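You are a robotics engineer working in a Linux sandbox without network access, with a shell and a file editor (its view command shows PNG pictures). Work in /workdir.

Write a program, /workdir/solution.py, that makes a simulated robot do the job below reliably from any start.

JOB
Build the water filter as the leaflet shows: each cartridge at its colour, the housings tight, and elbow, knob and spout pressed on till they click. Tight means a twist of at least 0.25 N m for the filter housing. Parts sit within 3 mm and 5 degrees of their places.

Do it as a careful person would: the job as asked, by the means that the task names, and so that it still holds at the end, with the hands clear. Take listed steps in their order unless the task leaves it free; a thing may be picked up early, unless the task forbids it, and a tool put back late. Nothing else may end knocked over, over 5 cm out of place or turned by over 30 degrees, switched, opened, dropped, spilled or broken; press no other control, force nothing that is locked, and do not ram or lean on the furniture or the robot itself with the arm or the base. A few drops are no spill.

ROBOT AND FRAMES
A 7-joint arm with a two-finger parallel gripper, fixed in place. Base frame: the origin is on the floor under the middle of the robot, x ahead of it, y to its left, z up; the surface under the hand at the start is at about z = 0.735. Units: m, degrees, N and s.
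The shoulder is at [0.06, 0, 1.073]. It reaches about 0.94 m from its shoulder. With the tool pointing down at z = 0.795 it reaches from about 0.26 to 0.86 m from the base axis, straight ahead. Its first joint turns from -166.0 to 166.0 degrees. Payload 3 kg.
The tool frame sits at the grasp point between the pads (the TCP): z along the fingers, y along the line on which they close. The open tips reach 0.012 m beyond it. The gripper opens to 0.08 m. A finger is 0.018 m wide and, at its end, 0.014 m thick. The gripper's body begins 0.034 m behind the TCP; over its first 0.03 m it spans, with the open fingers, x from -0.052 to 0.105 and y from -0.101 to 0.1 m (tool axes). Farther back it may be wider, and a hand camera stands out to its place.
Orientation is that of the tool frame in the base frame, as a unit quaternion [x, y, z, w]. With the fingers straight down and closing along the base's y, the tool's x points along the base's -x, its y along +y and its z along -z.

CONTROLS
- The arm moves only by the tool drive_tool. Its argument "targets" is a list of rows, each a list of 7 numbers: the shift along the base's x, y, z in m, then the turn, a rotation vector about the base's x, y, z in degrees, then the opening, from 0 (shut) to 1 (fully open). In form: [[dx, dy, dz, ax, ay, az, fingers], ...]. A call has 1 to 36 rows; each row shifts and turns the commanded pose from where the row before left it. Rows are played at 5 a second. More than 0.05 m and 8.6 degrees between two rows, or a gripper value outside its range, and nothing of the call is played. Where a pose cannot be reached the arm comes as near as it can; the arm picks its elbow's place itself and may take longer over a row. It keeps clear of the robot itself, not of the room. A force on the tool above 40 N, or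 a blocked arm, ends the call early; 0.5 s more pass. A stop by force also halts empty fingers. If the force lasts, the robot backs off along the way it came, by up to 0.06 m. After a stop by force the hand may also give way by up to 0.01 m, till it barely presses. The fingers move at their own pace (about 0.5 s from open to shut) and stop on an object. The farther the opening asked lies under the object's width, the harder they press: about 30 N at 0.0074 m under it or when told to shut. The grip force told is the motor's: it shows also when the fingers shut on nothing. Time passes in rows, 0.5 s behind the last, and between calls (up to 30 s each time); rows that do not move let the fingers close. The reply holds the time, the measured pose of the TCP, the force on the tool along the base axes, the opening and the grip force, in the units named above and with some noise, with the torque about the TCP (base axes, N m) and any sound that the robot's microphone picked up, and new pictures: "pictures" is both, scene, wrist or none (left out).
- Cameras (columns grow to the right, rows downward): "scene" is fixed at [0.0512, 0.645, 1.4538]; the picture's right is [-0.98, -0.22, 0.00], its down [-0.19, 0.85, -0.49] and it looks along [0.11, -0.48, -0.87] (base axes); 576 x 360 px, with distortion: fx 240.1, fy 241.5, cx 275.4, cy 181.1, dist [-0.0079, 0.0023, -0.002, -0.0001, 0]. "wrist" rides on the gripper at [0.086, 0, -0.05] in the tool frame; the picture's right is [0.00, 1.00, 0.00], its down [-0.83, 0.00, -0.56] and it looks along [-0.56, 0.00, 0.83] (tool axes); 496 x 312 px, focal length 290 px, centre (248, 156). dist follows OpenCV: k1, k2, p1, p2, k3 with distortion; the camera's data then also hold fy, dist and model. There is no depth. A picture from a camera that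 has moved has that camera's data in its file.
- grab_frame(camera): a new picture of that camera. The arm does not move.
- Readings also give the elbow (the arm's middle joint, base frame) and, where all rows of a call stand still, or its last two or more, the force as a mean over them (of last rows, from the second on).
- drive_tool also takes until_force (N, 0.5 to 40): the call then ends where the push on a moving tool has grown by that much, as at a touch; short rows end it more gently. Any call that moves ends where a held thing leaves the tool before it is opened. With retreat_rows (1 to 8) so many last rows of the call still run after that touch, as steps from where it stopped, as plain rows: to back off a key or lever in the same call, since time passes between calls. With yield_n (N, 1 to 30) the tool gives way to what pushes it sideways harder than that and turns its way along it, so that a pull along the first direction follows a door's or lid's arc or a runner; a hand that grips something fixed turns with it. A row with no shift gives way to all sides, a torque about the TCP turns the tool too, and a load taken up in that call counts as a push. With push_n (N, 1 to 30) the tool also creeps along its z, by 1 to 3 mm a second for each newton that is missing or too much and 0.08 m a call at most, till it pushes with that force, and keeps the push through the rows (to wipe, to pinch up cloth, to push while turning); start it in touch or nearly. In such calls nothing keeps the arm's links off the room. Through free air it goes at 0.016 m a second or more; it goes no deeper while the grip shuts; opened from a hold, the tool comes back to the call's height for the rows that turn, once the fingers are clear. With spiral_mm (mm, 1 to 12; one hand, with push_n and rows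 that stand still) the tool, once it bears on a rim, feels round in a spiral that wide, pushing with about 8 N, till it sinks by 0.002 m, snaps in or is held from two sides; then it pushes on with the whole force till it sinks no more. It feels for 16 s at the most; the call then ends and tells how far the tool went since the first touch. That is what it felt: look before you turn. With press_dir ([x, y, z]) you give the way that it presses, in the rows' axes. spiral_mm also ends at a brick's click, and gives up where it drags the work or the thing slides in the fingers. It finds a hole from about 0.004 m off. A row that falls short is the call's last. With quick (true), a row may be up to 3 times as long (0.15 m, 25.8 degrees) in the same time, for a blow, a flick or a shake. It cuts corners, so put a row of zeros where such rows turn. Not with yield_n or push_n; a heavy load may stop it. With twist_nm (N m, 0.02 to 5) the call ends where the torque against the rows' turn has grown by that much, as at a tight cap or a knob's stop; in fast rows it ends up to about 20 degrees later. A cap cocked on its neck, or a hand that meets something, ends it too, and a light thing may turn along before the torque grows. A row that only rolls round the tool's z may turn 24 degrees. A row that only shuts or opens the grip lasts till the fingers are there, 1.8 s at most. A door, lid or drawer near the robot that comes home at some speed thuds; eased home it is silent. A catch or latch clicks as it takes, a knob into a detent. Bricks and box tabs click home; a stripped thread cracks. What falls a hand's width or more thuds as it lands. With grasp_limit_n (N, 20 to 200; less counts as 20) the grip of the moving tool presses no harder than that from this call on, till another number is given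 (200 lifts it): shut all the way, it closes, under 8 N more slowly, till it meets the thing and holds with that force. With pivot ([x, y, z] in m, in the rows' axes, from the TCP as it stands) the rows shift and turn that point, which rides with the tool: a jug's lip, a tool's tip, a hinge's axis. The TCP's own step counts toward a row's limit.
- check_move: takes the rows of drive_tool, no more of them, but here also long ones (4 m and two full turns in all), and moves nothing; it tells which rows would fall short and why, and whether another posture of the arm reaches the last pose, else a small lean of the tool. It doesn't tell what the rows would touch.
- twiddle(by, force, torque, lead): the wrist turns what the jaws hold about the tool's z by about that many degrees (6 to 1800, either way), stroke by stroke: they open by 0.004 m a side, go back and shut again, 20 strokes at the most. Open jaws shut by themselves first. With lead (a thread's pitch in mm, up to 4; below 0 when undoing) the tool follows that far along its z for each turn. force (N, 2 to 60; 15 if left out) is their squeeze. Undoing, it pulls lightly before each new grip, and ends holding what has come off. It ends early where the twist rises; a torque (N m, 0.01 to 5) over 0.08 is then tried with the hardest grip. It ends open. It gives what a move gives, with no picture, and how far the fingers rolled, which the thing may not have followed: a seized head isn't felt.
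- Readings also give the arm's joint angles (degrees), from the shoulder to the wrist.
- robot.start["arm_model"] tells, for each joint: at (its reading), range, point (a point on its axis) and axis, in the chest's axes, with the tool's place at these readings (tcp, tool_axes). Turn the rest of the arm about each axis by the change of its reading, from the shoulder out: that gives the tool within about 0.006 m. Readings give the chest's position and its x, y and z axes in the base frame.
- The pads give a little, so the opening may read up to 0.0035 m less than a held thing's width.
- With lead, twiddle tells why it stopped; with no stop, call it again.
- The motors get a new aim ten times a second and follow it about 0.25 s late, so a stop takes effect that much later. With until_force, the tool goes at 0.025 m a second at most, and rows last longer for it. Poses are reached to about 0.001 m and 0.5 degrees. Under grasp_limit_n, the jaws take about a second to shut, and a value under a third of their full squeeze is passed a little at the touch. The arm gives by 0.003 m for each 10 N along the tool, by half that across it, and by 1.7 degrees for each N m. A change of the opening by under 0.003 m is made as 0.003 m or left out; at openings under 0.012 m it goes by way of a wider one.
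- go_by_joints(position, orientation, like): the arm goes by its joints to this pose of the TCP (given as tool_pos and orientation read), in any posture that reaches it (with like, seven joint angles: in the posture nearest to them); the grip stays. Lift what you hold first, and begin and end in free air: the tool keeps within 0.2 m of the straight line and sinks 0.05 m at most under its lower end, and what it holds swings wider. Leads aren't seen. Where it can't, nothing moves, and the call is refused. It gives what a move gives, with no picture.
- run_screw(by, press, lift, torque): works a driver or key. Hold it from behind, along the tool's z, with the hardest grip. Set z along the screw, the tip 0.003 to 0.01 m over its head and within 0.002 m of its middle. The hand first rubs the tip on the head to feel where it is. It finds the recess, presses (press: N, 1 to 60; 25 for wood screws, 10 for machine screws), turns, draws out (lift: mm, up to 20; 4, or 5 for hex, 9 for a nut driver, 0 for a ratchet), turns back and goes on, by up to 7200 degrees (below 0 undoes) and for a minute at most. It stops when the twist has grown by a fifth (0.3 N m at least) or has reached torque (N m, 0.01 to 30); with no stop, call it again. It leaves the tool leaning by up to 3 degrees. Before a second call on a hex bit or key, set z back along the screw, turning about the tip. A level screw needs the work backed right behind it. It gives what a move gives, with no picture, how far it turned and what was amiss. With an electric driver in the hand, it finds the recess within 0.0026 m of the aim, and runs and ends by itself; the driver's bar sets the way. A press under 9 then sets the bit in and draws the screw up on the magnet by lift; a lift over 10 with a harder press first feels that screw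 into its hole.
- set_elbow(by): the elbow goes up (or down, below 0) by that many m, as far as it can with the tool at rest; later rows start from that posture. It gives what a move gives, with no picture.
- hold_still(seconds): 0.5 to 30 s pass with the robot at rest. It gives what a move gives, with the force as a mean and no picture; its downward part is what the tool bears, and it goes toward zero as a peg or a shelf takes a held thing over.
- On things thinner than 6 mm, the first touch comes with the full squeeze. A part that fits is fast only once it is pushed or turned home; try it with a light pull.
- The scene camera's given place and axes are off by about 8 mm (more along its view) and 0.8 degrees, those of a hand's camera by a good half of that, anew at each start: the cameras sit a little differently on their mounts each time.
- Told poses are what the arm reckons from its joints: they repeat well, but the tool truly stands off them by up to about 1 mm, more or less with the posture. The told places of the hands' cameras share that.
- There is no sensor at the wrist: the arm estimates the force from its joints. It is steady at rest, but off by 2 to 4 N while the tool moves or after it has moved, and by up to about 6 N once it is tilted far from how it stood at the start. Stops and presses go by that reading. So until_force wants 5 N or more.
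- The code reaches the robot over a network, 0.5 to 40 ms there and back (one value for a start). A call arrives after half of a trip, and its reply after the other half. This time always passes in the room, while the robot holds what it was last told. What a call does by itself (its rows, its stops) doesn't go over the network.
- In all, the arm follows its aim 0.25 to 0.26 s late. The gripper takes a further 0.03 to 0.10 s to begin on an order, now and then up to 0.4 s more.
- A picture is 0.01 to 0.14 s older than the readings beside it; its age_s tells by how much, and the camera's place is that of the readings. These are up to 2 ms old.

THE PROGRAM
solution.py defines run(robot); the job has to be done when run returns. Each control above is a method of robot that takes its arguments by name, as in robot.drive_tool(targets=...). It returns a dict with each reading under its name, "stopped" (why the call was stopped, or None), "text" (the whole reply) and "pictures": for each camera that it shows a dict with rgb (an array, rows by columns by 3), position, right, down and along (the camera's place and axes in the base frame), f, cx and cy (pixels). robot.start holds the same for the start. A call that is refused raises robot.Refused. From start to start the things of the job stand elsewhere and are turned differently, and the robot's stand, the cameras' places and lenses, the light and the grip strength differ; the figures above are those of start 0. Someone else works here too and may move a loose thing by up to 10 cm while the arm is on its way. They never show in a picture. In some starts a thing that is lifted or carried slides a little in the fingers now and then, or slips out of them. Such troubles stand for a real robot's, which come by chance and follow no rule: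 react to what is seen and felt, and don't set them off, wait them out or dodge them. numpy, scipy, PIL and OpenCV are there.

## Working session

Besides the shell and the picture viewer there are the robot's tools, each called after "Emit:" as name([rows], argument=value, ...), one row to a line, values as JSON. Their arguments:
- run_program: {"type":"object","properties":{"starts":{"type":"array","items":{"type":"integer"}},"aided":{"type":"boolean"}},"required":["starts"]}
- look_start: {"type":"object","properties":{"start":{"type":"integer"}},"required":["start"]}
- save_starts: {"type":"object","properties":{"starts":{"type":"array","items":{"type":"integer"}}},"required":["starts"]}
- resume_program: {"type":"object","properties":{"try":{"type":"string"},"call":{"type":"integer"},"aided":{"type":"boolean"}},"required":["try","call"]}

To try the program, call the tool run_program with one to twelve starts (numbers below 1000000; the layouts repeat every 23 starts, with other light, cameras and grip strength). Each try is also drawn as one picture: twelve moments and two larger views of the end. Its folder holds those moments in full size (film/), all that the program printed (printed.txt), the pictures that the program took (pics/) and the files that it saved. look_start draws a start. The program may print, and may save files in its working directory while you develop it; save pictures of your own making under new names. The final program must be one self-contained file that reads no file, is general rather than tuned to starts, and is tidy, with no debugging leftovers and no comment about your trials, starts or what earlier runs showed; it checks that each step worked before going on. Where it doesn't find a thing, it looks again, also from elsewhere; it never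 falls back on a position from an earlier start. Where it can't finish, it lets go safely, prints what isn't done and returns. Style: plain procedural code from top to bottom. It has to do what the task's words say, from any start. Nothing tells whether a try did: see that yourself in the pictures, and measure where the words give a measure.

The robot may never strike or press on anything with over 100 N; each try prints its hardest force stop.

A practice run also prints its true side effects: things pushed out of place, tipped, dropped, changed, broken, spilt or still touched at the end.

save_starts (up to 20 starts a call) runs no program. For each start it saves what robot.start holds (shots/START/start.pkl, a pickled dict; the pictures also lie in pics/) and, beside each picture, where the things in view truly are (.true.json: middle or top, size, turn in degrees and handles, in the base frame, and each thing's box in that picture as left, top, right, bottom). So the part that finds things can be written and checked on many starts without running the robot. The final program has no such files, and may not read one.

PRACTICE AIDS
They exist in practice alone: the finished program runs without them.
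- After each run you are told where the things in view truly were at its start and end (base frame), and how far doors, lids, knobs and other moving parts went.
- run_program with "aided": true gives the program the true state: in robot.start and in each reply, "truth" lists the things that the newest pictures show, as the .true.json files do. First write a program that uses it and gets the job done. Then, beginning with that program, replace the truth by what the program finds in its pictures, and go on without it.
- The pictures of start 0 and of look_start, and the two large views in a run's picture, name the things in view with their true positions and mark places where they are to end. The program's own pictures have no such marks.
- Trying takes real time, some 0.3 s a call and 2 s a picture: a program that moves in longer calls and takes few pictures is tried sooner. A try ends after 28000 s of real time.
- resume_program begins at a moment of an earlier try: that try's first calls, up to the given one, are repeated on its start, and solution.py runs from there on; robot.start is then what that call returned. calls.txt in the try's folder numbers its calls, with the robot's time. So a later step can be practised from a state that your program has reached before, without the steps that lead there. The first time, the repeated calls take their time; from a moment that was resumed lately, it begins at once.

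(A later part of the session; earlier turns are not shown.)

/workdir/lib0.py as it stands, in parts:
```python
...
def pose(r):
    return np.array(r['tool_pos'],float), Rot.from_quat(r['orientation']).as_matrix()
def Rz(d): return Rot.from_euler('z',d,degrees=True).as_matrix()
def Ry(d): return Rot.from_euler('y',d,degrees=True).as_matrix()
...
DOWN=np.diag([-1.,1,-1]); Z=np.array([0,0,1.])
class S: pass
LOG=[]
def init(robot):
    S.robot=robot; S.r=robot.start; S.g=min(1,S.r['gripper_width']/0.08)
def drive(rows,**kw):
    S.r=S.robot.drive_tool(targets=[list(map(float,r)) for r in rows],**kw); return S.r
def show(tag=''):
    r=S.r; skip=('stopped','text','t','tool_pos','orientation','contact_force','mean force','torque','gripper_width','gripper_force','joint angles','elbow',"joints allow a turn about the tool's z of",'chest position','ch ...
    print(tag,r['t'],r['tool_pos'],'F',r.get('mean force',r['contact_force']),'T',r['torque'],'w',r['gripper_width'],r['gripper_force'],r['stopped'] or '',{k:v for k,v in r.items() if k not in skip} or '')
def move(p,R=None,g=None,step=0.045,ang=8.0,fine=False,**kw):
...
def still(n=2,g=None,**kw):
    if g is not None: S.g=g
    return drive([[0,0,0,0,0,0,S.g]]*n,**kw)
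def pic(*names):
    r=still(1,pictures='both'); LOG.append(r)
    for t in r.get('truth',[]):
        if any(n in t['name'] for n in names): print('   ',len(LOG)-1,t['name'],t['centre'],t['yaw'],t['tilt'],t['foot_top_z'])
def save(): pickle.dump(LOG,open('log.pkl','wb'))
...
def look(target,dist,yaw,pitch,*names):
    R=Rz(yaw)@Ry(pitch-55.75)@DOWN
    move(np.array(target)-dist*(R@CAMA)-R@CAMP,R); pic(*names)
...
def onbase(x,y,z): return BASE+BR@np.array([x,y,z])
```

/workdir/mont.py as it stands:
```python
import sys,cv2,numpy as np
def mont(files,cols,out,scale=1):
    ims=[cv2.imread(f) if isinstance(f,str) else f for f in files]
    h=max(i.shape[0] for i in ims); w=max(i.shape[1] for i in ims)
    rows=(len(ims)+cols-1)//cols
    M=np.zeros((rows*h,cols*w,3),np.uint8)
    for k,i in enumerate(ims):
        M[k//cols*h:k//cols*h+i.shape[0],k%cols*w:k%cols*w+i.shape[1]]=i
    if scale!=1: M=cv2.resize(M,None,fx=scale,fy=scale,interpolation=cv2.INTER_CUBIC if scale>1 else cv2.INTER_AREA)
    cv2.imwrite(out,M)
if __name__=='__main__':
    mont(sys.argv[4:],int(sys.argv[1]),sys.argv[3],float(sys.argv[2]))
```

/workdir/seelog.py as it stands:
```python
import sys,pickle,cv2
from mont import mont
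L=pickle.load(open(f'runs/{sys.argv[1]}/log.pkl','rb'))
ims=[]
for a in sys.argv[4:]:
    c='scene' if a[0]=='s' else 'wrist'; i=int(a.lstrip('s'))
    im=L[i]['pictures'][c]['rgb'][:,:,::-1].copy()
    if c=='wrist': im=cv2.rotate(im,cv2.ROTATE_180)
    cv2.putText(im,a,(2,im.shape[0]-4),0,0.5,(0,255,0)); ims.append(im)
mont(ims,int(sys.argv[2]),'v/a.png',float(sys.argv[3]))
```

```bash
cd /workdir; head -7 runs/009_start3/printed.txt | cut -c1-110; python3 - <<'E'
import pickle,cv2
from mont import mont
ims=[]
for s,(x0,y0,x1,y1) in ((18,(340,0,576,150)),(13,(280,60,576,260)),(4,(250,60,430,220)),(16,(230,0,400,140)),(1,(400,50,576,220)),(19,(420,130,576,270))):
    im=cv2.imread(f'shots/{s}/pics/000_scene.png')[y0:y1,x0:x1]; k=380/im.shape[0]; ims.append(cv2.resize(im,None,fx=k,fy=k,interpolation=cv2.INTER_CUBIC))
mont(ims,3,'v/a.png',0.9)
E
```

```text
0 0 h 0.0123 down in tool [-0.002  0.002  1.   ] [24.2, 60.8, 8.0, 72.6, -9.6, 47.4, 34.9] [-0.6, 0.2, 1.2] [-
0 20 h 0.0146 down in tool [ 0.3426 -0.0016  0.9395] [33.9, 55.0, -4.5, 89.3, -20.1, 19.6, 49.8] [-1.7, -0.5, 
0 30 h 0.0153 down in tool [ 0.4948 -0.004   0.869 ] [44.0, 56.0, -17.0, 93.4, -25.0, 8.3, 61.8] [-0.6, -1.0, 
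0 40 h 0.0238 down in tool [0.6426 0.0005 0.7662] [58.6, 61.1, -34.4, 96.6, -25.6, -2.2, 74.2] [0.0, -0.4, 1.2
0 50 h 0.041 down in tool [0.7621 0.0027 0.6475] [71.9, 69.6, -49.8, 100.1, -18.7, -10.4, 81.2] [-5.2, -5.1, 7
0 60 h 0.0594 down in tool [0.8638 0.001  0.5038] [82.1, 81.0, -60.8, 103.1, -7.2, -15.4, 85.2] [1.1, -1.8, 2.
0 75 h 0.0865 down in tool [0.9635 0.0048 0.2677] [91.5, 98.6, -69.9, 104.7, 16.2, -16.4, 82.8] [-1.2, -4.1, -
```

View /workdir/v/a.png

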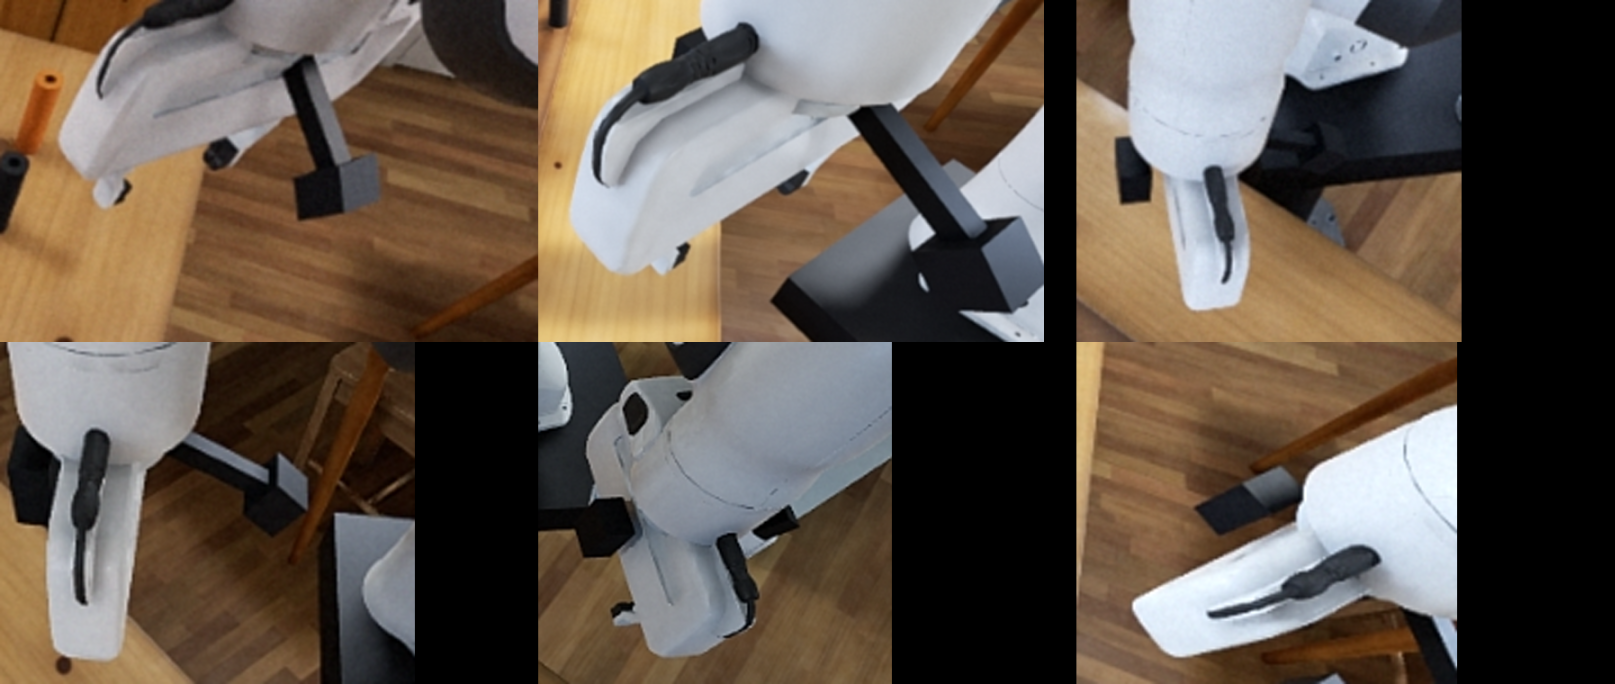

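```bash
cd /workdir
cat > exp_common.py <<'E'
def near(name,p,tag=''):
    r=still(1,pictures='wrist'); LOG.append(r)
    for t in r['truth']:
        if name in t['name'] and np.hypot(*(np.array(t['centre'])-p)[:2])<0.045: print('   ',tag,len(LOG)-1,t['name'],t['centre'],t['yaw'],t['tilt'],'rel tcp',np.array(t['centre'])-r['tool_pos']); return t
E
cat lib0.py exp_common.py > solution.py; cat >> solution.py <<'E'
def run(robot):
    init(robot)
    R=Rz(90)@DOWN
    move([0.55,-0.05,0.95],R)
    for k,(y,x) in enumerate([(0.0436,0.5684),(-0.0444,0.5665),(-0.1324,0.5646)]):
        move([x,y,0.80],R,0.07/0.08,fine=True)
        move([x,y,0.7625],R,step=0.01)
        still(3,0.036/0.08)
        move([x,y,0.86],R,step=0.02)
        b=onbase(0.09*(k-1),0,0)
        R2=Rz(45)@DOWN
        move(b+Z*0.105,R2,fine=True); show('over')
        for h in (0.085,0.075,0.066): move(b+Z*h,R2,step=0.01); show(str(h))
        near('housing seal',b)
        move(b+Z*0.048,R2,step=0.003,until_force=6); show('low'); near('housing seal',b)
        still(1,0.060/0.08); move(b+Z*0.12,R2); near('housing seal',b,'end')
        move([x,y,0.87],R)
    for k,c in enumerate([[0.6335,-0.527,0.833],[0.5432,-0.367,0.845],[0.5345,-0.418,0.845]]):
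        c=np.array(c); R=Rz(90)@DOWN
        move([0.58,-0.25,1.05],R,0.06/0.08);  move([c[0],c[1],1.02])
        move(c+Z*0.04,R,fine=True); move(c-Z*0.018,R,step=0.015); still(2,0)
        move([c[0],c[1],1.04],R); move([0.55,-0.3,1.04])
        b=onbase(0.09*(k-1),0,0)
        move(b+Z*0.27,Rz(20)@DOWN); move(b+Z*0.160,fine=True)
        move(b+Z*0.128,step=0.005,until_force=6)
        still(1,0.05/0.08); move(b+Z*0.25); near('cartridge',b)
    ax=Rz(-52.9)[:,0]; c=np.array([0.5467,0.179,0.774])+ax*0.017+Z*0.003
    move([0.55,0.1,1.0],Rz(60)@DOWN,1); move(c+Z*0.08,Rz(127.1)@DOWN,fine=True); move(c,step=0.015); still(2,0); show('housing')
    move(c+Z*0.15); near('filter housing',c)
    R=Rz(90)@Ry(90)@DOWN; p=np.array([0.41,0.05,0.735+0.078])
    print(robot.check_move(targets=[[*(p+Z*0.1-S.r['tool_pos']),*Rot.from_matrix(R@pose(S.r)[1].T).as_rotvec(degrees=True),0]]))
    move(p+Z*0.1,R); move(p+Z*0.01,R,fine=True); print(S.r['joint angles'],S.r['elbow']); near('filter housing',p); pic()
    move(p-Z*0.005,R,step=0.003,until_force=5); show('set'); still(1,1); move(p+[0,0.06,0.002]); near('filter housing',p); move(p+[0,0.06,0.15])
    move(p+Z*0.15,DOWN); look(p,0.2,0,55); t=near('filter housing',p)
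    c=np.array(t['centre'])+Z*0.061+[-0.0005,-0.0007,0]
    move(c+Z*0.04,DOWN,fine=True); move(c-Z*0.022,step=0.015); still(2,0); show('regrip'); move(c+Z*0.15); near('filter housing',c)
    b=onbase(-0.09,0,0)
    move(b+Z*0.27,DOWN,fine=True); near('filter housing',b)
    move(b+Z*0.17,step=0.015,fine=True); near('filter housing',b); show('above')
    move(b+Z*0.13,step=0.003,until_force=6); show('touch'); near('filter housing',b)
    save()
E
```

```text
(no output)
```

Emit:
run_program(starts=[3], aided=true)

```text
start 3: the program ran to its end; ended at 173 s after 133 calls; force stops 0; side effects: filter housing2 is still touched; picture: runs/010_start3/film.png
truly, at the start (base frame, m): filter base middle [0.701, -0.117, 0.783], turned -91.0 degrees; housing seal middle [0.57, 0.044, 0.762], turned -91.0 degrees; sediment cartridge middle [0.634, -0.526, 0.784], turned 36.0 degrees; housing seal middle [0.568, -0.044, 0.762], turned -91.0 degrees; carbon cartridge middle [0.544, -0.366, 0.796], turned 71.0 degrees; housing seal middle [0.566, -0.132, 0.762], turned -91.0 degrees; mineral cartridge middle [0.535, -0.417, 0.796], turned 94.0 degrees; filter housing middle [0.782, 0.199, 0.774], turned 145.0 degrees; filter housing middle [0.698, 0.153, 0.774], turned 169.0 degrees; filter housing middle [0.548, 0.18, 0.774], turned -53.0 degrees; spout middle [0.698, -0.384, 0.845], turned -131.0 degrees; tap knob middle [0.587, -0.269, 0.756], turned 5.0 degrees; inlet elbow middle [0.564, -0.219, 0.763], turned 179.0 degrees; seal rest middle [0.568, -0.044, 0.753], turned -91.0 degrees; walnut pastry board middle [0.661, -0.116, 0.741], turned -91.0 degrees
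truly, at the end (base frame, m): filter base middle [0.701, -0.117, 0.783], turned -91.0 degrees; housing seal middle [0.703, -0.026, 0.784], turned -135.0 degrees; sediment cartridge middle [0.702, -0.027, 0.848], turned -35.0 degrees; housing seal middle [0.7, -0.116, 0.784], turned -136.0 degrees; carbon cartridge middle [0.7, -0.116, 0.848], turned 1.0 degrees; housing seal middle [0.7, -0.206, 0.784], turned -135.0 degrees; mineral cartridge middle [0.699, -0.207, 0.848], turned 23.0 degrees; filter housing middle [0.782, 0.199, 0.774], turned 145.0 degrees; filter housing middle [0.698, 0.153, 0.774], turned 169.0 degrees; filter housing middle [0.703, -0.027, 0.857], turned 90.0 degrees; spout middle [0.696, -0.382, 0.845], turned -131.0 degrees; tap knob middle [0.587, -0.269, 0.756], turned 5.0 degrees; inlet elbow middle [0.564, -0.219, 0.763], turned 179.0 degrees; walnut pastry board middle [0.661, -0.116, 0.741], turned -91.0 degrees; seal rest middle [0.564, -0.044, 0.753], turned -91.0 degrees; leaflet middle [0.94, -0.11, 0.868], turned -90.0 degrees
6, 0.179, 0.922], 'size': [0.055, 0.055, 0.122], 'yaw': -55.0, 'tilt': 91, 'foot_top_z': [0.893, 0.95]}, {'name': 'spout', 'centre': [0.696, -0.383, 0.845], 'size': [0.025, 0.087, 0.171], 'yaw': -131.0, 'tilt': 4, 'foot_top_z': [0.756, 0.933]}, {'name': 'tap knob', 'centre': [0.587, -0.269, 0.756], 'size': [0.027, 0.027, 0.019], 'yaw': 5.0, 'tilt': 0, 'foot_top_z': [0.747, 0.766]}, {'name': 'inlet elbow', 'centre': [0.564, -0.219, 0.763], 'size': [0.037, 0.026, 0.032], 'yaw': 179.0, 'tilt': 0, 'foot_top_z': [0.747, 0.779]}, {'name': 'seal rest', 'centre': [0.564, -0.044, 0.753], 'size': [0.25, 0.032, 0.012], 'yaw': -91.0, 'tilt': 0, 'foot_top_z': [0.747, 0.759]}, {'name': 'walnut pastry board', 'centre': [0.661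, -0.116, 0.741], 'size': [0.72, 0.33, 0.012], 'yaw': -91.0, 'tilt': 0, 'foot_top_z': [0.735, 0.747]}], 'pictures': {}}
[40.8, 38.5, -3.2, 129.6, -51.9, 95.7, -10.8] [0.261, 0.1669, 1.269]
     13 filter housing [0.41, 0.046, 0.806] 90.0 1 rel tcp [-0.0001 -0.0045 -0.0176]
set 146.2 [0.41, 0.0506, 0.8146] F [-1.4, 0.1, 0.8] T [0.06, -0.13, 0.25] w 0.0515 27.3 stopped in row 5: the force on the tool changed by as much as was asked; the commanded pose now lies on the row's line, as far along as the tool got {'stopped in row 5': "the force on the tool changed by as much as was asked; the commanded pose now lies on the row's line, as far along as the tool got"}
     15 filter housing [0.41, 0.047, 0.796] 90.0 0 rel tcp [ 0.0004 -0.0625 -0.0187]
     17 filter housing [0.41, 0.047, 0.796] 90.0 0 rel tcp [ 0.0282 -0.0033 -0.1318]
regrip 160.4 [0.4093, 0.0463, 0.8352] F [-0.02, 0.45, -1.13] T [-0.09, -0.03, -0.04] w 0.0518 27.2  
     18 filter housing [0.41, 0.046, 0.967] 90.0 0 rel tcp [ 0.0009 -0.0002 -0.0393]
     19 filter housing [0.702, -0.028, 0.978] 90.0 0 rel tcp [ 0.001  -0.0004 -0.0393]
     20 filter housing [0.702, -0.027, 0.878] 90.0 0 rel tcp [ 0.0004  0.0002 -0.0393]
above 170.3 [0.7016, -0.0272, 0.9173] F [-0.24, 0.58, -1.19] T [0.07, 0.08, -0.13] w 0.0518 26.5  
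touch 172.7 [0.7021, -0.0265, 0.896] F [-3.0, 1.4, 0.2] T [-0.08, -0.22, -0.11] w 0.0518 26.5 stopped in row 9: the force on the tool changed by as much as was asked; the commanded pose now lies on the row's line, as far along as the tool got {'stopped in row 9': "the force on the tool changed by as much as was asked; the commanded pose now lies on the row's line, as far along as the tool got"}
     21 filter housing [0.703, -0.027, 0.857] 90.0 0 rel tcp [ 0.001  -0.0005 -0.039 ]
```

```bash
cd /workdir; head -26 runs/010_start3/printed.txt | cut -c1-130; tail -3 runs/010_start3/calls.txt | cut -c1-200;  python3 seelog.py 010_start3 4 0.9 12 13 s14 15 16 18 20 21
```

```text
over 11.9 [0.7016, -0.0264, 0.8529] F [-2.1, 0.2, 0.0] T [-0.05, -0.25, -0.22] w 0.0347 2.3  
0.085 13.1 [0.7021, -0.0274, 0.8321] F [-1.3, 0.8, 0.5] T [0.0, -0.24, -0.05] w 0.0347 2.4  
0.075 14.0 [0.7014, -0.0276, 0.8222] F [-1.4, 1.5, -0.7] T [-0.06, -0.2, -0.12] w 0.0347 2.8  
0.066 15.3 [0.7013, -0.0267, 0.8127] F [-1.1, 0.4, 1.2] T [-0.04, -0.24, -0.07] w 0.053 27.8  
     0 housing seal [0.703, -0.026, 0.812] -135.0 0 rel tcp [ 0.0017  0.0008 -0.0008]
low 17.8 [0.7022, -0.0273, 0.794] F [-1.6, 0.4, 0.5] T [0.14, -0.16, 0.0] w 0.0542 27.1  
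     1 housing seal [0.703, -0.026, 0.793] -135.0 0 rel tcp [ 0.0008  0.0013 -0.0011]
    end 2 housing seal [0.703, -0.026, 0.784] -135.0 0 rel tcp [ 0.0017  0.0016 -0.0836]
over 32.3 [0.6998, -0.1177, 0.8519] F [-1.8, 0.5, -1.2] T [-0.03, -0.26, 0.0] w 0.0347 2.3  
0.085 33.2 [0.6998, -0.1175, 0.832] F [-1.1, -0.9, 0.5] T [0.09, -0.3, -0.05] w 0.0347 2.3  
0.075 34.1 [0.7001, -0.1172, 0.8223] F [-0.4, -0.4, -0.4] T [0.03, -0.12, -0.07] w 0.04 18.5  
0.066 35.4 [0.6992, -0.1177, 0.8124] F [-1.0, 1.2, -0.7] T [-0.19, -0.18, -0.06] w 0.0539 27.2  
     3 housing seal [0.7, -0.116, 0.809] -135.0 0 rel tcp [ 0.0008  0.0017 -0.0035]
low 37.9 [0.6999, -0.117, 0.7952] F [-2.2, -0.6, 0.0] T [-0.04, -0.21, -0.16] w 0.0542 27.1  
     4 housing seal [0.701, -0.116, 0.792] -135.0 0 rel tcp [ 0.0011  0.001  -0.0033]
    end 5 housing seal [0.701, -0.116, 0.784] -136.0 0 rel tcp [ 0.0012  0.0007 -0.0832]
over 52.1 [0.6981, -0.2069, 0.8526] F [-1.3, 0.6, -0.9] T [-0.08, -0.18, -0.18] w 0.0347 2.4  
0.085 53.2 [0.6972, -0.207, 0.8319] F [-1.3, 0.3, 0.5] T [0.04, -0.19, -0.11] w 0.0347 2.4  
0.075 54.1 [0.6976, -0.2081, 0.8218] F [-0.9, 1.3, -0.1] T [-0.03, -0.14, 0.02] w 0.0391 16.5  
0.066 55.4 [0.6979, -0.2068, 0.8131] F [-0.9, 0.5, -0.6] T [0.06, -0.14, 0.0] w 0.0539 27.1  
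     6 housing seal [0.699, -0.206, 0.81] -135.0 0 rel tcp [ 0.0011  0.0008 -0.0032]
low 58.0 [0.6986, -0.2075, 0.795] F [-1.3, -0.4, -0.9] T [0.09, -0.18, -0.02] w 0.0542 26.8  
     7 housing seal [0.699, -0.207, 0.791] -135.0 0 rel tcp [ 0.0006  0.0008 -0.0039]
    end 8 housing seal [0.7, -0.206, 0.784] -135.0 0 rel tcp [ 0.003   0.0008 -0.0826]
     9 sediment cartridge [0.702, -0.027, 0.848] -35.0 0 rel tcp [ 0.0007  0.0011 -0.1489]
     10 carbon cartridge [0.701, -0.116, 0.848] 1.0 0 rel tcp [ 0.001   0.0015 -0.1493]
131 170.3 s drive_tool
132 172.7 s drive_tool
133 173.4 s drive_tool
```

View /workdir/v/a.png

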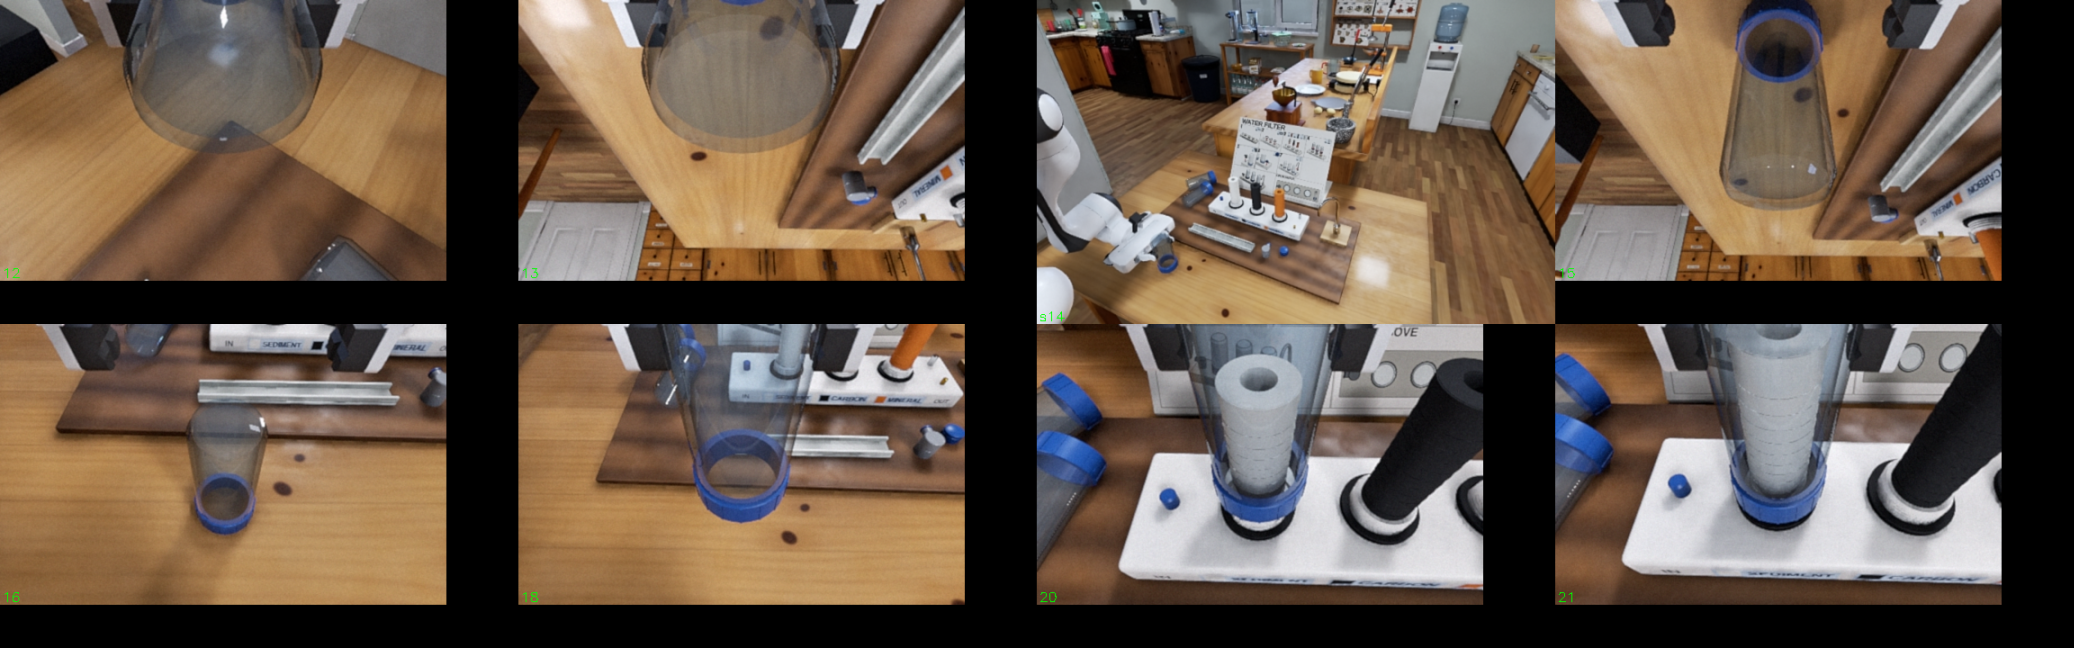

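```bash
cd /workdir; sed -i "s/'truth','pictures')/'truth','pictures','stops so far')/; s/if k not in skip}/if k not in skip and not k.startswith('stopped in')}/; s/r\['stopped'\] or ''/(r['stopped'] or '')[:90]/" lib0.py; cat lib0.py exp_common.py > solution.py; cat >> solution.py <<'E'
def run(robot):
    init(robot); S.g=0
    b=onbase(-0.09,0,0)
    print(S.r['joint angles'])
    r=robot.check_move(targets=[[0,0,0,0,0,100,0],[0.3,0,0,0,0,0,0]]); print({k:v for k,v in r.items() if k!='truth'})
    for k in range(5):
        S.r=robot.twiddle(by=360,force=20,torque=0.35,lead=3); show('tw'); S.g=S.r['gripper_width']/0.08
        if k==0: print(S.r['text'])
        near('filter housing',b); near('filter base',onbase(0,0,0)); print(S.r['joint angles'])
    save()
E
```

```text
(no output)
```

Emit:
resume_program(try="010_start3", call=133, aided=true)

```text
start 3: the program ran to its end; ended at 284 s after 16 calls; force stops 0; side effects: none; picture: runs/011_start3/film.png
truly, at the start (base frame, m): filter base middle [0.701, -0.117, 0.783], turned -91.0 degrees; housing seal middle [0.57, 0.044, 0.762], turned -91.0 degrees; sediment cartridge middle [0.634, -0.526, 0.784], turned 36.0 degrees; housing seal middle [0.568, -0.044, 0.762], turned -91.0 degrees; carbon cartridge middle [0.544, -0.366, 0.796], turned 71.0 degrees; housing seal middle [0.566, -0.132, 0.762], turned -91.0 degrees; mineral cartridge middle [0.535, -0.417, 0.796], turned 94.0 degrees; filter housing middle [0.782, 0.199, 0.774], turned 145.0 degrees; filter housing middle [0.698, 0.153, 0.774], turned 169.0 degrees; filter housing middle [0.548, 0.18, 0.774], turned -53.0 degrees; spout middle [0.698, -0.384, 0.845], turned -131.0 degrees; tap knob middle [0.587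, -0.269, 0.756], turned 5.0 degrees; inlet elbow middle [0.564, -0.219, 0.763], turned 179.0 degrees; seal rest middle [0.568, -0.044, 0.753], turned -91.0 degrees; walnut pastry board middle [0.661, -0.116, 0.741], turned -91.0 degrees
truly, at the end (base frame, m): filter base middle [0.7, -0.116, 0.783], turned -91.0 degrees; housing seal middle [0.703, -0.026, 0.784], turned -135.0 degrees; sediment cartridge middle [0.702, -0.027, 0.848], turned -35.0 degrees; housing seal middle [0.7, -0.116, 0.784], turned -136.0 degrees; carbon cartridge middle [0.7, -0.116, 0.848], turned 1.0 degrees; housing seal middle [0.699, -0.206, 0.784], turned -135.0 degrees; mineral cartridge middle [0.698, -0.207, 0.848], turned 22.0 degrees; filter housing middle [0.782, 0.199, 0.774], turned 144.0 degrees; filter housing middle [0.698, 0.153, 0.774], turned 169.0 degrees; filter housing middle [0.703, -0.026, 0.848], turned 81.0 degrees; spout middle [0.695, -0.38, 0.844], turned -133.0 degrees; tap knob middle [0.587, -0.269, 0.756], turned 5.0 degrees; inlet elbow middle [0.564, -0.219, 0.763], turned 179.0 degrees; walnut pastry board middle [0.661, -0.116, 0.741], turned -91.0 degrees; seal rest middle [0.564, -0.044, 0.753], turned -91.0 degrees; leaflet middle [0.94, -0.11, 0.868], turned -90.0 degrees
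.136 m and 0.0 degrees; no clear posture reaches the last pose from here)', 'would fall short': 'row 2 (row 2: the arm is stretched; short by 0.136 m and 0.0 degrees; no clear posture reaches the last pose from here)', 'pictures': {}}
tw 200.8 [0.703, -0.0266, 0.8931] F [-0.17, 0.09, 0.01] T [0.02, -0.13, 0.1] w 0.0657 0.0  {'fingers rolled': 360.0, 'strokes': 4}
t: 200.8
tool_pos: [0.703, -0.0266, 0.8931]
orientation: [0.0, 1.0, 0.002, 0.004]
contact_force: [-0.4, 0.1, 0.3]
mean force: [-0.17, 0.09, 0.01]
torque: [0.02, -0.13, 0.1]
gripper_width: 0.0657
gripper_force: 0.0
joint angles: [10.5, 29.3, -14.0, 106.1, 9.8, 45.4, -8.7]
elbow: [0.2839, 0.0211, 1.3091]
chest position: [0.0001, 0.0001, 1.0729]
chest axes: [[1.0, 0.0, 0.0], [0.0, 1.0, 0.0], [0.0, 0.0, 1.0]]
fingers rolled: 360.0
strokes: 4
     0 filter housing [0.703, -0.027, 0.854] 90.0 0 rel tcp [ 0.     -0.0004 -0.039 ]
     1 filter base [0.701, -0.117, 0.783] -91.0 0 rel tcp [-0.002  -0.0904 -0.11  ]
[10.5, 29.3, -14.0, 106.1, 9.8, 45.4, -8.7]
tw 229.1 [0.7027, -0.0265, 0.8903] F [-0.94, -0.28, -0.21] T [0.09, -0.17, -0.06] w 0.0657 0.2  {'fingers rolled': 360.0, 'strokes': 4}
     2 filter housing [0.703, -0.027, 0.851] 90.0 0 rel tcp [ 0.0003 -0.0005 -0.0393]
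     3 filter base [0.701, -0.117, 0.783] -91.0 0 rel tcp [-0.0017 -0.0905 -0.1073]
[5.2, 28.9, -8.1, 106.6, 5.5, 44.1, -5.5]
tw 257.6 [0.7023, -0.0267, 0.8868] F [-1.06, 0.0, 0.53] T [0.11, -0.12, -0.07] w 0.0657 0.1  {'fingers rolled': 360.0, 'strokes': 4}
     4 filter housing [0.703, -0.027, 0.848] 89.0 0 rel tcp [ 0.0007 -0.0003 -0.0388]
     5 filter base [0.701, -0.117, 0.783] -91.0 0 rel tcp [-0.0013 -0.0903 -0.1038]
[2.3, 28.7, -4.9, 107.5, 2.8, 42.4, -3.2]
tw 270.4 [0.7024, -0.0265, 0.8867] F [-0.53, 0.13, -0.67] T [0.23, 0.01, 0.02] w 0.0657 0.0 the twist at the wrist rose to the torque asked for {'fingers rolled': 2.0, 'strokes': 2}
     6 filter housing [0.702, -0.026, 0.848] 81.0 0 rel tcp [-0.0004  0.0005 -0.0387]
     7 filter base [0.701, -0.116, 0.783] -91.0 0 rel tcp [-0.0014 -0.0895 -0.1037]
[3.2, 28.9, -5.9, 107.3, 4.0, 42.7, 3.3]
tw 282.7 [0.7023, -0.0264, 0.8868] F [-0.97, -1.25, -0.02] T [0.19, 0.03, 0.06] w 0.0657 0.0 the twist at the wrist rose to the torque asked for {'fingers rolled': 1.0, 'strokes': 2}
     8 filter housing [0.703, -0.026, 0.848] 81.0 0 rel tcp [ 0.0007  0.0004 -0.0388]
     9 filter base [0.7, -0.116, 0.783] -91.0 0 rel tcp [-0.0023 -0.0896 -0.1038]
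[3.4, 28.8, -6.1, 107.3, 4.2, 42.7, 4.7]
```

```bash
cd /workdir; cat lib0.py exp_common.py > solution.py; cat >> solution.py <<'E'
def yaws():
    r=still(2,pictures='wrist'); return [(t['name'][7:],t['yaw'],t['centre']) for t in r['truth'] if t['name'] in('filter base',) or (t['name']=='filter housing' and t['centre'][2]>0.83)]
def run(robot):
    init(robot); S.g=0
    b=onbase(-0.09,0,0)
    S.r=robot.twiddle(by=1050,force=20,torque=0.07,lead=3); show('tw')
    still(3,0); show('grip'); print(yaws())
    for k in range(22):
        drive([[0,0,0,0,0,-3,0]]+[[0,0,0,0,0,0,0]]*2); print(3*(k+1),S.r['torque'],S.r['mean force'],S.r['joint angles'][6],S.r.get('sound',''),yaws() if k%2 else '')
    still(3,0.8); show('open')
    save()
E
```

```text
(no output)
```

Emit:
resume_program(try="010_start3", call=133, aided=true)

```text
start 3: the program ran to its end; ended at 278 s after 37 calls; force stops 0; side effects: none; picture: runs/012_start3/film.png
truly, at the start (base frame, m): filter base middle [0.701, -0.117, 0.783], turned -91.0 degrees; housing seal middle [0.57, 0.044, 0.762], turned -91.0 degrees; sediment cartridge middle [0.634, -0.526, 0.784], turned 36.0 degrees; housing seal middle [0.568, -0.044, 0.762], turned -91.0 degrees; carbon cartridge middle [0.544, -0.366, 0.796], turned 71.0 degrees; housing seal middle [0.566, -0.132, 0.762], turned -91.0 degrees; mineral cartridge middle [0.535, -0.417, 0.796], turned 94.0 degrees; filter housing middle [0.782, 0.199, 0.774], turned 145.0 degrees; filter housing middle [0.698, 0.153, 0.774], turned 169.0 degrees; filter housing middle [0.548, 0.18, 0.774], turned -53.0 degrees; spout middle [0.698, -0.384, 0.845], turned -131.0 degrees; tap knob middle [0.587, -0.269, 0.756], turned 5.0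 degrees; inlet elbow middle [0.564, -0.219, 0.763], turned 179.0 degrees; seal rest middle [0.568, -0.044, 0.753], turned -91.0 degrees; walnut pastry board middle [0.661, -0.116, 0.741], turned -91.0 degrees
truly, at the end (base frame, m): filter base middle [0.701, -0.117, 0.783], turned -91.0 degrees; housing seal middle [0.703, -0.026, 0.784], turned -135.0 degrees; sediment cartridge middle [0.702, -0.027, 0.848], turned -35.0 degrees; housing seal middle [0.7, -0.116, 0.784], turned -136.0 degrees; carbon cartridge middle [0.7, -0.116, 0.848], turned 1.0 degrees; housing seal middle [0.699, -0.206, 0.784], turned -135.0 degrees; mineral cartridge middle [0.698, -0.207, 0.848], turned 23.0 degrees; filter housing middle [0.782, 0.199, 0.774], turned 144.0 degrees; filter housing middle [0.698, 0.153, 0.774], turned 169.0 degrees; filter housing middle [0.703, -0.027, 0.853], turned -30.0 degrees; spout middle [0.696, -0.38, 0.844], turned -134.0 degrees; tap knob middle [0.587, -0.269, 0.756], turned 5.0 degrees; inlet elbow middle [0.564, -0.219, 0.763], turned 179.0 degrees; walnut pastry board middle [0.661, -0.116, 0.741], turned -91.0 degrees; seal rest middle [0.564, -0.044, 0.753], turned -91.0 degrees; leaflet middle [0.94, -0.11, 0.868], turned -90.0 degrees
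tw 237.7 [0.7024, -0.0267, 0.8925] F [-0.82, 0.14, 0.64] T [0.06, -0.08, -0.1] w 0.0657 0.0  {'fingers rolled': 414.0, 'strokes': 10}
grip 239.0 [0.7025, -0.0267, 0.8925] F [-0.41, 0.41, 1.29] T [-0.06, -0.09, -0.12] w 0.0518 26.7  
[('base', -91.0, [0.701, -0.117, 0.783]), ('housing', 36.0, [0.703, -0.027, 0.854])]
3 [0.02, -0.1, -0.13] [-0.78, -0.05, 0.95] 46.3  
6 [-0.02, -0.09, -0.21] [-1.09, 0.68, 0.67] 49.0  [('base', -91.0, [0.701, -0.117, 0.783]), ('housing', 30.0, [0.703, -0.027, 0.853])]
9 [-0.02, -0.15, -0.08] [-1.28, 0.37, -0.57] 51.8  
12 [0.01, -0.06, -0.09] [-1.18, -0.66, -0.05] 54.4  [('base', -91.0, [0.701, -0.117, 0.783]), ('housing', 25.0, [0.703, -0.027, 0.853])]
15 [0.0, -0.14, -0.17] [-1.32, -0.13, -0.48] 57.3  
18 [-0.08, 0.02, -0.17] [-0.69, 0.94, -0.33] 59.9  [('base', -91.0, [0.701, -0.117, 0.783]), ('housing', 18.0, [0.703, -0.027, 0.853])]
21 [-0.06, -0.09, -0.21] [-0.66, 0.75, 0.02] 62.7  
24 [-0.04, -0.13, -0.14] [-1.6, 0.47, -0.25] 65.6  [('base', -91.0, [0.701, -0.117, 0.783]), ('housing', 12.0, [0.703, -0.027, 0.853])]
27 [-0.15, -0.13, -0.14] [-1.53, 1.45, 0.33] 68.3  
30 [-0.16, -0.14, -0.14] [-1.84, 1.8, 1.59] 70.8  [('base', -91.0, [0.701, -0.117, 0.783]), ('housing', 7.0, [0.703, -0.027, 0.853])]
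33 [0.04, -0.17, -0.08] [-0.78, 0.56, 0.94] 73.8  
36 [0.07, -0.28, -0.08] [-1.54, 0.61, 0.66] 76.4  [('base', -91.0, [0.701, -0.117, 0.783]), ('housing', 1.0, [0.703, -0.027, 0.853])]
39 [0.04, -0.2, -0.12] [-1.51, 0.29, -0.27] 79.3  
42 [-0.02, -0.06, -0.17] [-0.3, 0.9, -0.77] 81.9  [('base', -91.0, [0.701, -0.117, 0.783]), ('housing', -5.0, [0.703, -0.027, 0.853])]
45 [0.11, 0.02, -0.15] [-0.14, 0.16, -0.62] 84.7  
48 [0.15, 0.01, -0.05] [-0.3, 0.78, 0.31] 87.5  [('base', -91.0, [0.701, -0.117, 0.783]), ('housing', -12.0, [0.703, -0.027, 0.853])]
51 [0.15, -0.07, -0.04] [-0.45, 0.59, 0.86] 90.4  
54 [0.09, -0.08, -0.03] [-1.3, 0.58, 0.8] 93.1  [('base', -91.0, [0.701, -0.117, 0.783]), ('housing', -18.0, [0.703, -0.027, 0.853])]
57 [0.05, -0.03, -0.13] [-1.29, 0.94, -0.31] 95.7  
60 [0.04, -0.07, -0.02] [-1.4, 1.47, -1.47] 98.6  [('base', -91.0, [0.701, -0.117, 0.783]), ('housing', -24.0, [0.703, -0.027, 0.853])]
63 [-0.12, -0.17, -0.01] [-1.93, 1.24, -1.04] 101.2  
66 [0.11, -0.09, 0.08] [-0.81, -0.45, 1.17] 104.1  [('base', -91.0, [0.701, -0.117, 0.783]), ('housing', -30.0, [0.703, -0.027, 0.853])]
open 278.2 [0.7031, -0.0268, 0.8926] F [-0.71, -0.13, 0.99] T [0.12, -0.19, -0.03] w 0.0635 0.0
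```

```bash
cd /workdir; sed -i "s/    S.r=robot.twiddle(by=1050,force=20,torque=0.07,lead=3); show('tw')/    for k in range(3): S.r=robot.twiddle(by=353,force=20,torque=0.35,lead=3); show('tw')/" solution.py
```

```text
(no output)
```

Emit:
resume_program(try="010_start3", call=133, aided=true)

```text
start 3: the program ran to its end; ended at 293 s after 39 calls; force stops 0; side effects: none; picture: runs/013_start3/film.png
truly, at the start (base frame, m): filter base middle [0.701, -0.117, 0.783], turned -91.0 degrees; housing seal middle [0.57, 0.044, 0.762], turned -91.0 degrees; sediment cartridge middle [0.634, -0.526, 0.784], turned 36.0 degrees; housing seal middle [0.568, -0.044, 0.762], turned -91.0 degrees; carbon cartridge middle [0.544, -0.366, 0.796], turned 71.0 degrees; housing seal middle [0.566, -0.132, 0.762], turned -91.0 degrees; mineral cartridge middle [0.535, -0.417, 0.796], turned 94.0 degrees; filter housing middle [0.782, 0.199, 0.774], turned 145.0 degrees; filter housing middle [0.698, 0.153, 0.774], turned 169.0 degrees; filter housing middle [0.548, 0.18, 0.774], turned -53.0 degrees; spout middle [0.698, -0.384, 0.845], turned -131.0 degrees; tap knob middle [0.587, -0.269, 0.756], turned 5.0 degrees; inlet elbow middle [0.564, -0.219, 0.763], turned 179.0 degrees; seal rest middle [0.568, -0.044, 0.753], turned -91.0 degrees; walnut pastry board middle [0.661, -0.116, 0.741], turned -91.0 degrees
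truly, at the end (base frame, m): filter base middle [0.701, -0.117, 0.783], turned -91.0 degrees; housing seal middle [0.704, -0.026, 0.784], turned -137.0 degrees; sediment cartridge middle [0.703, -0.027, 0.848], turned -35.0 degrees; housing seal middle [0.701, -0.116, 0.784], turned -136.0 degrees; carbon cartridge middle [0.701, -0.116, 0.848], turned 1.0 degrees; housing seal middle [0.7, -0.206, 0.784], turned -135.0 degrees; mineral cartridge middle [0.699, -0.207, 0.848], turned 22.0 degrees; filter housing middle [0.782, 0.199, 0.774], turned 144.0 degrees; filter housing middle [0.699, 0.153, 0.774], turned 169.0 degrees; filter housing middle [0.704, -0.027, 0.848], turned 78.0 degrees; spout middle [0.696, -0.38, 0.844], turned -134.0 degrees; tap knob middle [0.587, -0.269, 0.756], turned 5.0 degrees; inlet elbow middle [0.564, -0.219, 0.763], turned 179.0 degrees; walnut pastry board middle [0.661, -0.116, 0.741], turned -91.0 degrees; seal rest middle [0.564, -0.044, 0.753], turned -91.0 degrees; leaflet middle [0.94, -0.11, 0.868], turned -90.0 degrees
57 0.0  {'fingers rolled': 353.0, 'strokes': 4}
tw 254.0 [0.703, -0.0264, 0.8878] F [-1.12, -0.09, 0.02] T [0.02, -0.04, -0.13] w 0.0657 0.0  {'fingers rolled': 353.0, 'strokes': 4}
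grip 255.4 [0.703, -0.0264, 0.8878] F [-1.23, 0.01, 0.21] T [0.16, -0.03, -0.1] w 0.0518 26.2  
[('base', -91.0, [0.701, -0.117, 0.783]), ('housing', 110.0, [0.702, -0.027, 0.848])]
3 [0.14, -0.1, -0.14] [-1.0, -1.33, -0.43] -21.6  
6 [-0.2, 0.0, -0.08] [-0.51, -0.15, 0.7] -18.9  [('base', -91.0, [0.701, -0.117, 0.783]), ('housing', 105.0, [0.702, -0.027, 0.848])]
9 [0.12, -0.02, -0.08] [-0.41, 0.21, 0.14] -16.4  
12 [0.04, -0.16, -0.17] [-0.9, 0.28, 0.49] -13.5  [('base', -91.0, [0.701, -0.117, 0.783]), ('housing', 99.0, [0.702, -0.027, 0.848])]
15 [0.22, -0.14, -0.16] [-1.1, -0.28, 0.38] -10.6  
18 [-0.23, -0.05, -0.14] [-0.4, -0.48, 0.51] -7.8  [('base', -91.0, [0.701, -0.117, 0.783]), ('housing', 93.0, [0.702, -0.027, 0.848])]
21 [-0.37, -0.03, -0.2] [-1.68, 0.59, 0.93] -5.1  
24 [-0.37, -0.06, -0.02] [-1.02, 0.6, -0.27] -2.3  [('base', -91.0, [0.701, -0.117, 0.783]), ('housing', 87.0, [0.702, -0.027, 0.848])]
27 [-0.28, -0.12, 0.22] [-1.25, -0.04, 0.17] 0.3  
30 [0.12, -0.34, 0.78] [-1.13, 0.09, -0.05] 2.5  [('base', -91.0, [0.701, -0.117, 0.783]), ('housing', 82.0, [0.703, -0.027, 0.848])]
33 [-0.32, -0.22, 1.0] [-1.66, 0.26, -0.69] 4.6  
36 [-0.74, 0.18, 0.52] [-1.33, 0.38, -0.21] 8.1  [('base', -91.0, [0.701, -0.117, 0.783]), ('housing', 80.0, [0.703, -0.027, 0.848])]
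39 [-0.04, -0.12, 0.77] [-4.35, -0.36, 0.54] 11.0  
42 [-0.56, 0.09, 0.35] [-2.92, -0.54, 0.64] 14.0  [('base', -91.0, [0.701, -0.117, 0.783]), ('housing', 79.0, [0.703, -0.027, 0.848])]
45 [-0.1, -0.12, 0.51] [-4.92, 2.41, 0.4] 16.7  
48 [-0.59, 0.14, 0.36] [-2.58, 2.41, -0.5] 19.8  [('base', -91.0, [0.701, -0.117, 0.783]), ('housing', 79.0, [0.703, -0.027, 0.848])]
51 [-0.03, -0.14, 0.57] [-2.57, 2.33, 0.3] 22.7  
54 [-0.52, 0.03, 0.25] [-3.47, 4.98, 0.87] 25.8  [('base', -91.0, [0.701, -0.117, 0.783]), ('housing', 79.0, [0.704, -0.027, 0.848])]
57 [-0.66, 0.27, -0.04] [-1.61, 4.64, -0.1] 28.7  
60 [0.05, -0.05, 0.26] [-1.86, 3.94, -0.41] 31.4  [('base', -91.0, [0.701, -0.117, 0.783]), ('housing', 78.0, [0.704, -0.027, 0.848])]
63 [-0.1, 0.16, 0.58] [2.08, 1.64, -1.31] 33.9  
66 [-0.09, 0.26, 0.91] [0.55, 3.21, -0.51] 36.1  [('base', -91.0, [0.701, -0.117, 0.783]), ('housing', 78.0, [0.704, -0.027, 0.848])]
open 293.4 [0.7028, -0.0264, 0.8878] F [-0.75, 0.86, -0.29] T [0.06, -0.09, -0.05] w 0.0642 0.1
```

```bash
cd /workdir
cat lib0.py exp_common.py > solution.py; cat >> solution.py <<'E'
def press(p,name,deep):
    for k in range(int(deep/0.001)):
        drive([[0,0,-0.001,0,0,0,S.g],[0,0,0,0,0,0,S.g]]); r=S.r
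        print('  ',k,round(r['tool_pos'][2]-0.747,4),r['contact_force'],r.get('sound',''),r['stopped'] or '')
        if r['contact_force'][2]>24: break
def run(robot):
    init(robot); S.g=0
    b=onbase(-0.09,0,0); still(1,0.8); tot=0
    for k in range(12):
        p=b+Z*(0.152-0.003*tot/360)
        move(p,Rz(55)@Ry(-12)@DOWN,0.8,fine=True); still(1,0)
        drive([[0,0,-0.003*100/360/12,0,0,-100/12,0]]*12,twist_nm=0.4); tot+=100
        r=S.r; print(k,r['contact_force'],r['torque'],(r['stopped'] or '')[:60]); st=r['stopped']
        still(1,0.8)
        if st: near('filter housing',b)
    move(b+Z*0.25,DOWN); near('filter housing',b); near('filter base',onbase(0,0,0))
    c=np.array([0.5855,-0.2701,0.747]); move([0.55,-0.15,1.0]); move(c+Z*0.16,Rz(45)@DOWN,0.045/0.08); move(c+Z*0.05,fine=True); move(c+Z*0.0145,step=0.01); still(2,0); show('knob')
    move(c+Z*0.2); q=onbase(0.157,-0.027,0)
    move(q+Z*0.2,Rz(0)@Rz(90)@Ry(-25)@Ry(25)@DOWN); move(q+Z*0.1+[0,-0.0,0],Rz(90)@DOWN) if 0 else None
    save()
E
cat lib0.py exp_common.py > solution.py; cat >> solution.py <<'E'
def press(deep):
    out=[]
    for k in range(int(deep/0.001)):
        drive([[0,0,-0.001,0,0,0,S.g],[0,0,0,0,0,0,S.g]]); r=S.r
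        out.append(f"{1000*(r['tool_pos'][2]-0.747):.1f}:{r['contact_force'][2]:.0f}"+str(r.get('sound',''))+(r['stopped'] or ''))
        if r['contact_force'][2]>26 or r['stopped']: break
    print(' '.join(out)); show()
def run(robot):
    init(robot); S.g=0
    b=onbase(-0.09,0,0); still(1,0.8); tot=0
    for k in range(12):
        p=b+Z*(0.152-0.003*tot/360)
        move(p,Rz(55)@Ry(-12)@DOWN,0.8,fine=True); still(1,0)
        drive([[0,0,-0.003*100/360/12,0,0,-100/12,0]]*12,twist_nm=0.4); tot+=100
        r=S.r; print(k,r['contact_force'],r['torque'],(r['stopped'] or '')[:40]); st=r['stopped']
        still(1,0.8)
    move(b+Z*0.25,DOWN); near('filter housing',b)
    # knob
    c=np.array([0.5855,-0.2701,0.747]); R=Rz(60)@Ry(-20)@DOWN
    move([0.55,-0.15,1.02]); move([0.56,-0.24,1.0],Rz(-20)@DOWN,0.045/0.08); R=Rz(-20)@DOWN
    move(c+Z*0.05,fine=True); move(c+Z*0.0145,step=0.01); still(2,0); show('knob')
    move(c+Z*0.2); q=onbase(0.157,-0.027,0); move(q+Z*0.22,Rz(-90)@Rz(180)@DOWN); move(q+Z*0.064,fine=True); near('knob',q)
    press(0.024); near('knob',q); still(1,0.5); move(q+Z*0.22); near('knob',q)
    # spout
    t=[t for t in still(1,pictures='both')['truth'] if t['name']=='spout'][0]; print(t)
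    a=Rz(t['yaw']); c=np.array(t['centre'])+a@[0,0.0315-0.004-0.004,0.0855-0.026]
    R=Rz(t['yaw']+90)@DOWN
    move([0.66,-0.3,1.05],R,0.4); move(c+Z*0.07,fine=True); pic(); move(c,step=0.015); still(2,0); show('spout'); near('spout',c)
    move(c+Z*0.08,step=0.01); t=near('spout',c); pic()
    q=onbase(0.157,0.024,0); R2=Rz(-91.23+90)@DOWN
    move(q+Z*0.25+BR@[0,-0.008,0],R2,fine=True); near('spout',q); pic()
    save()
E
```

```text
(no output)
```

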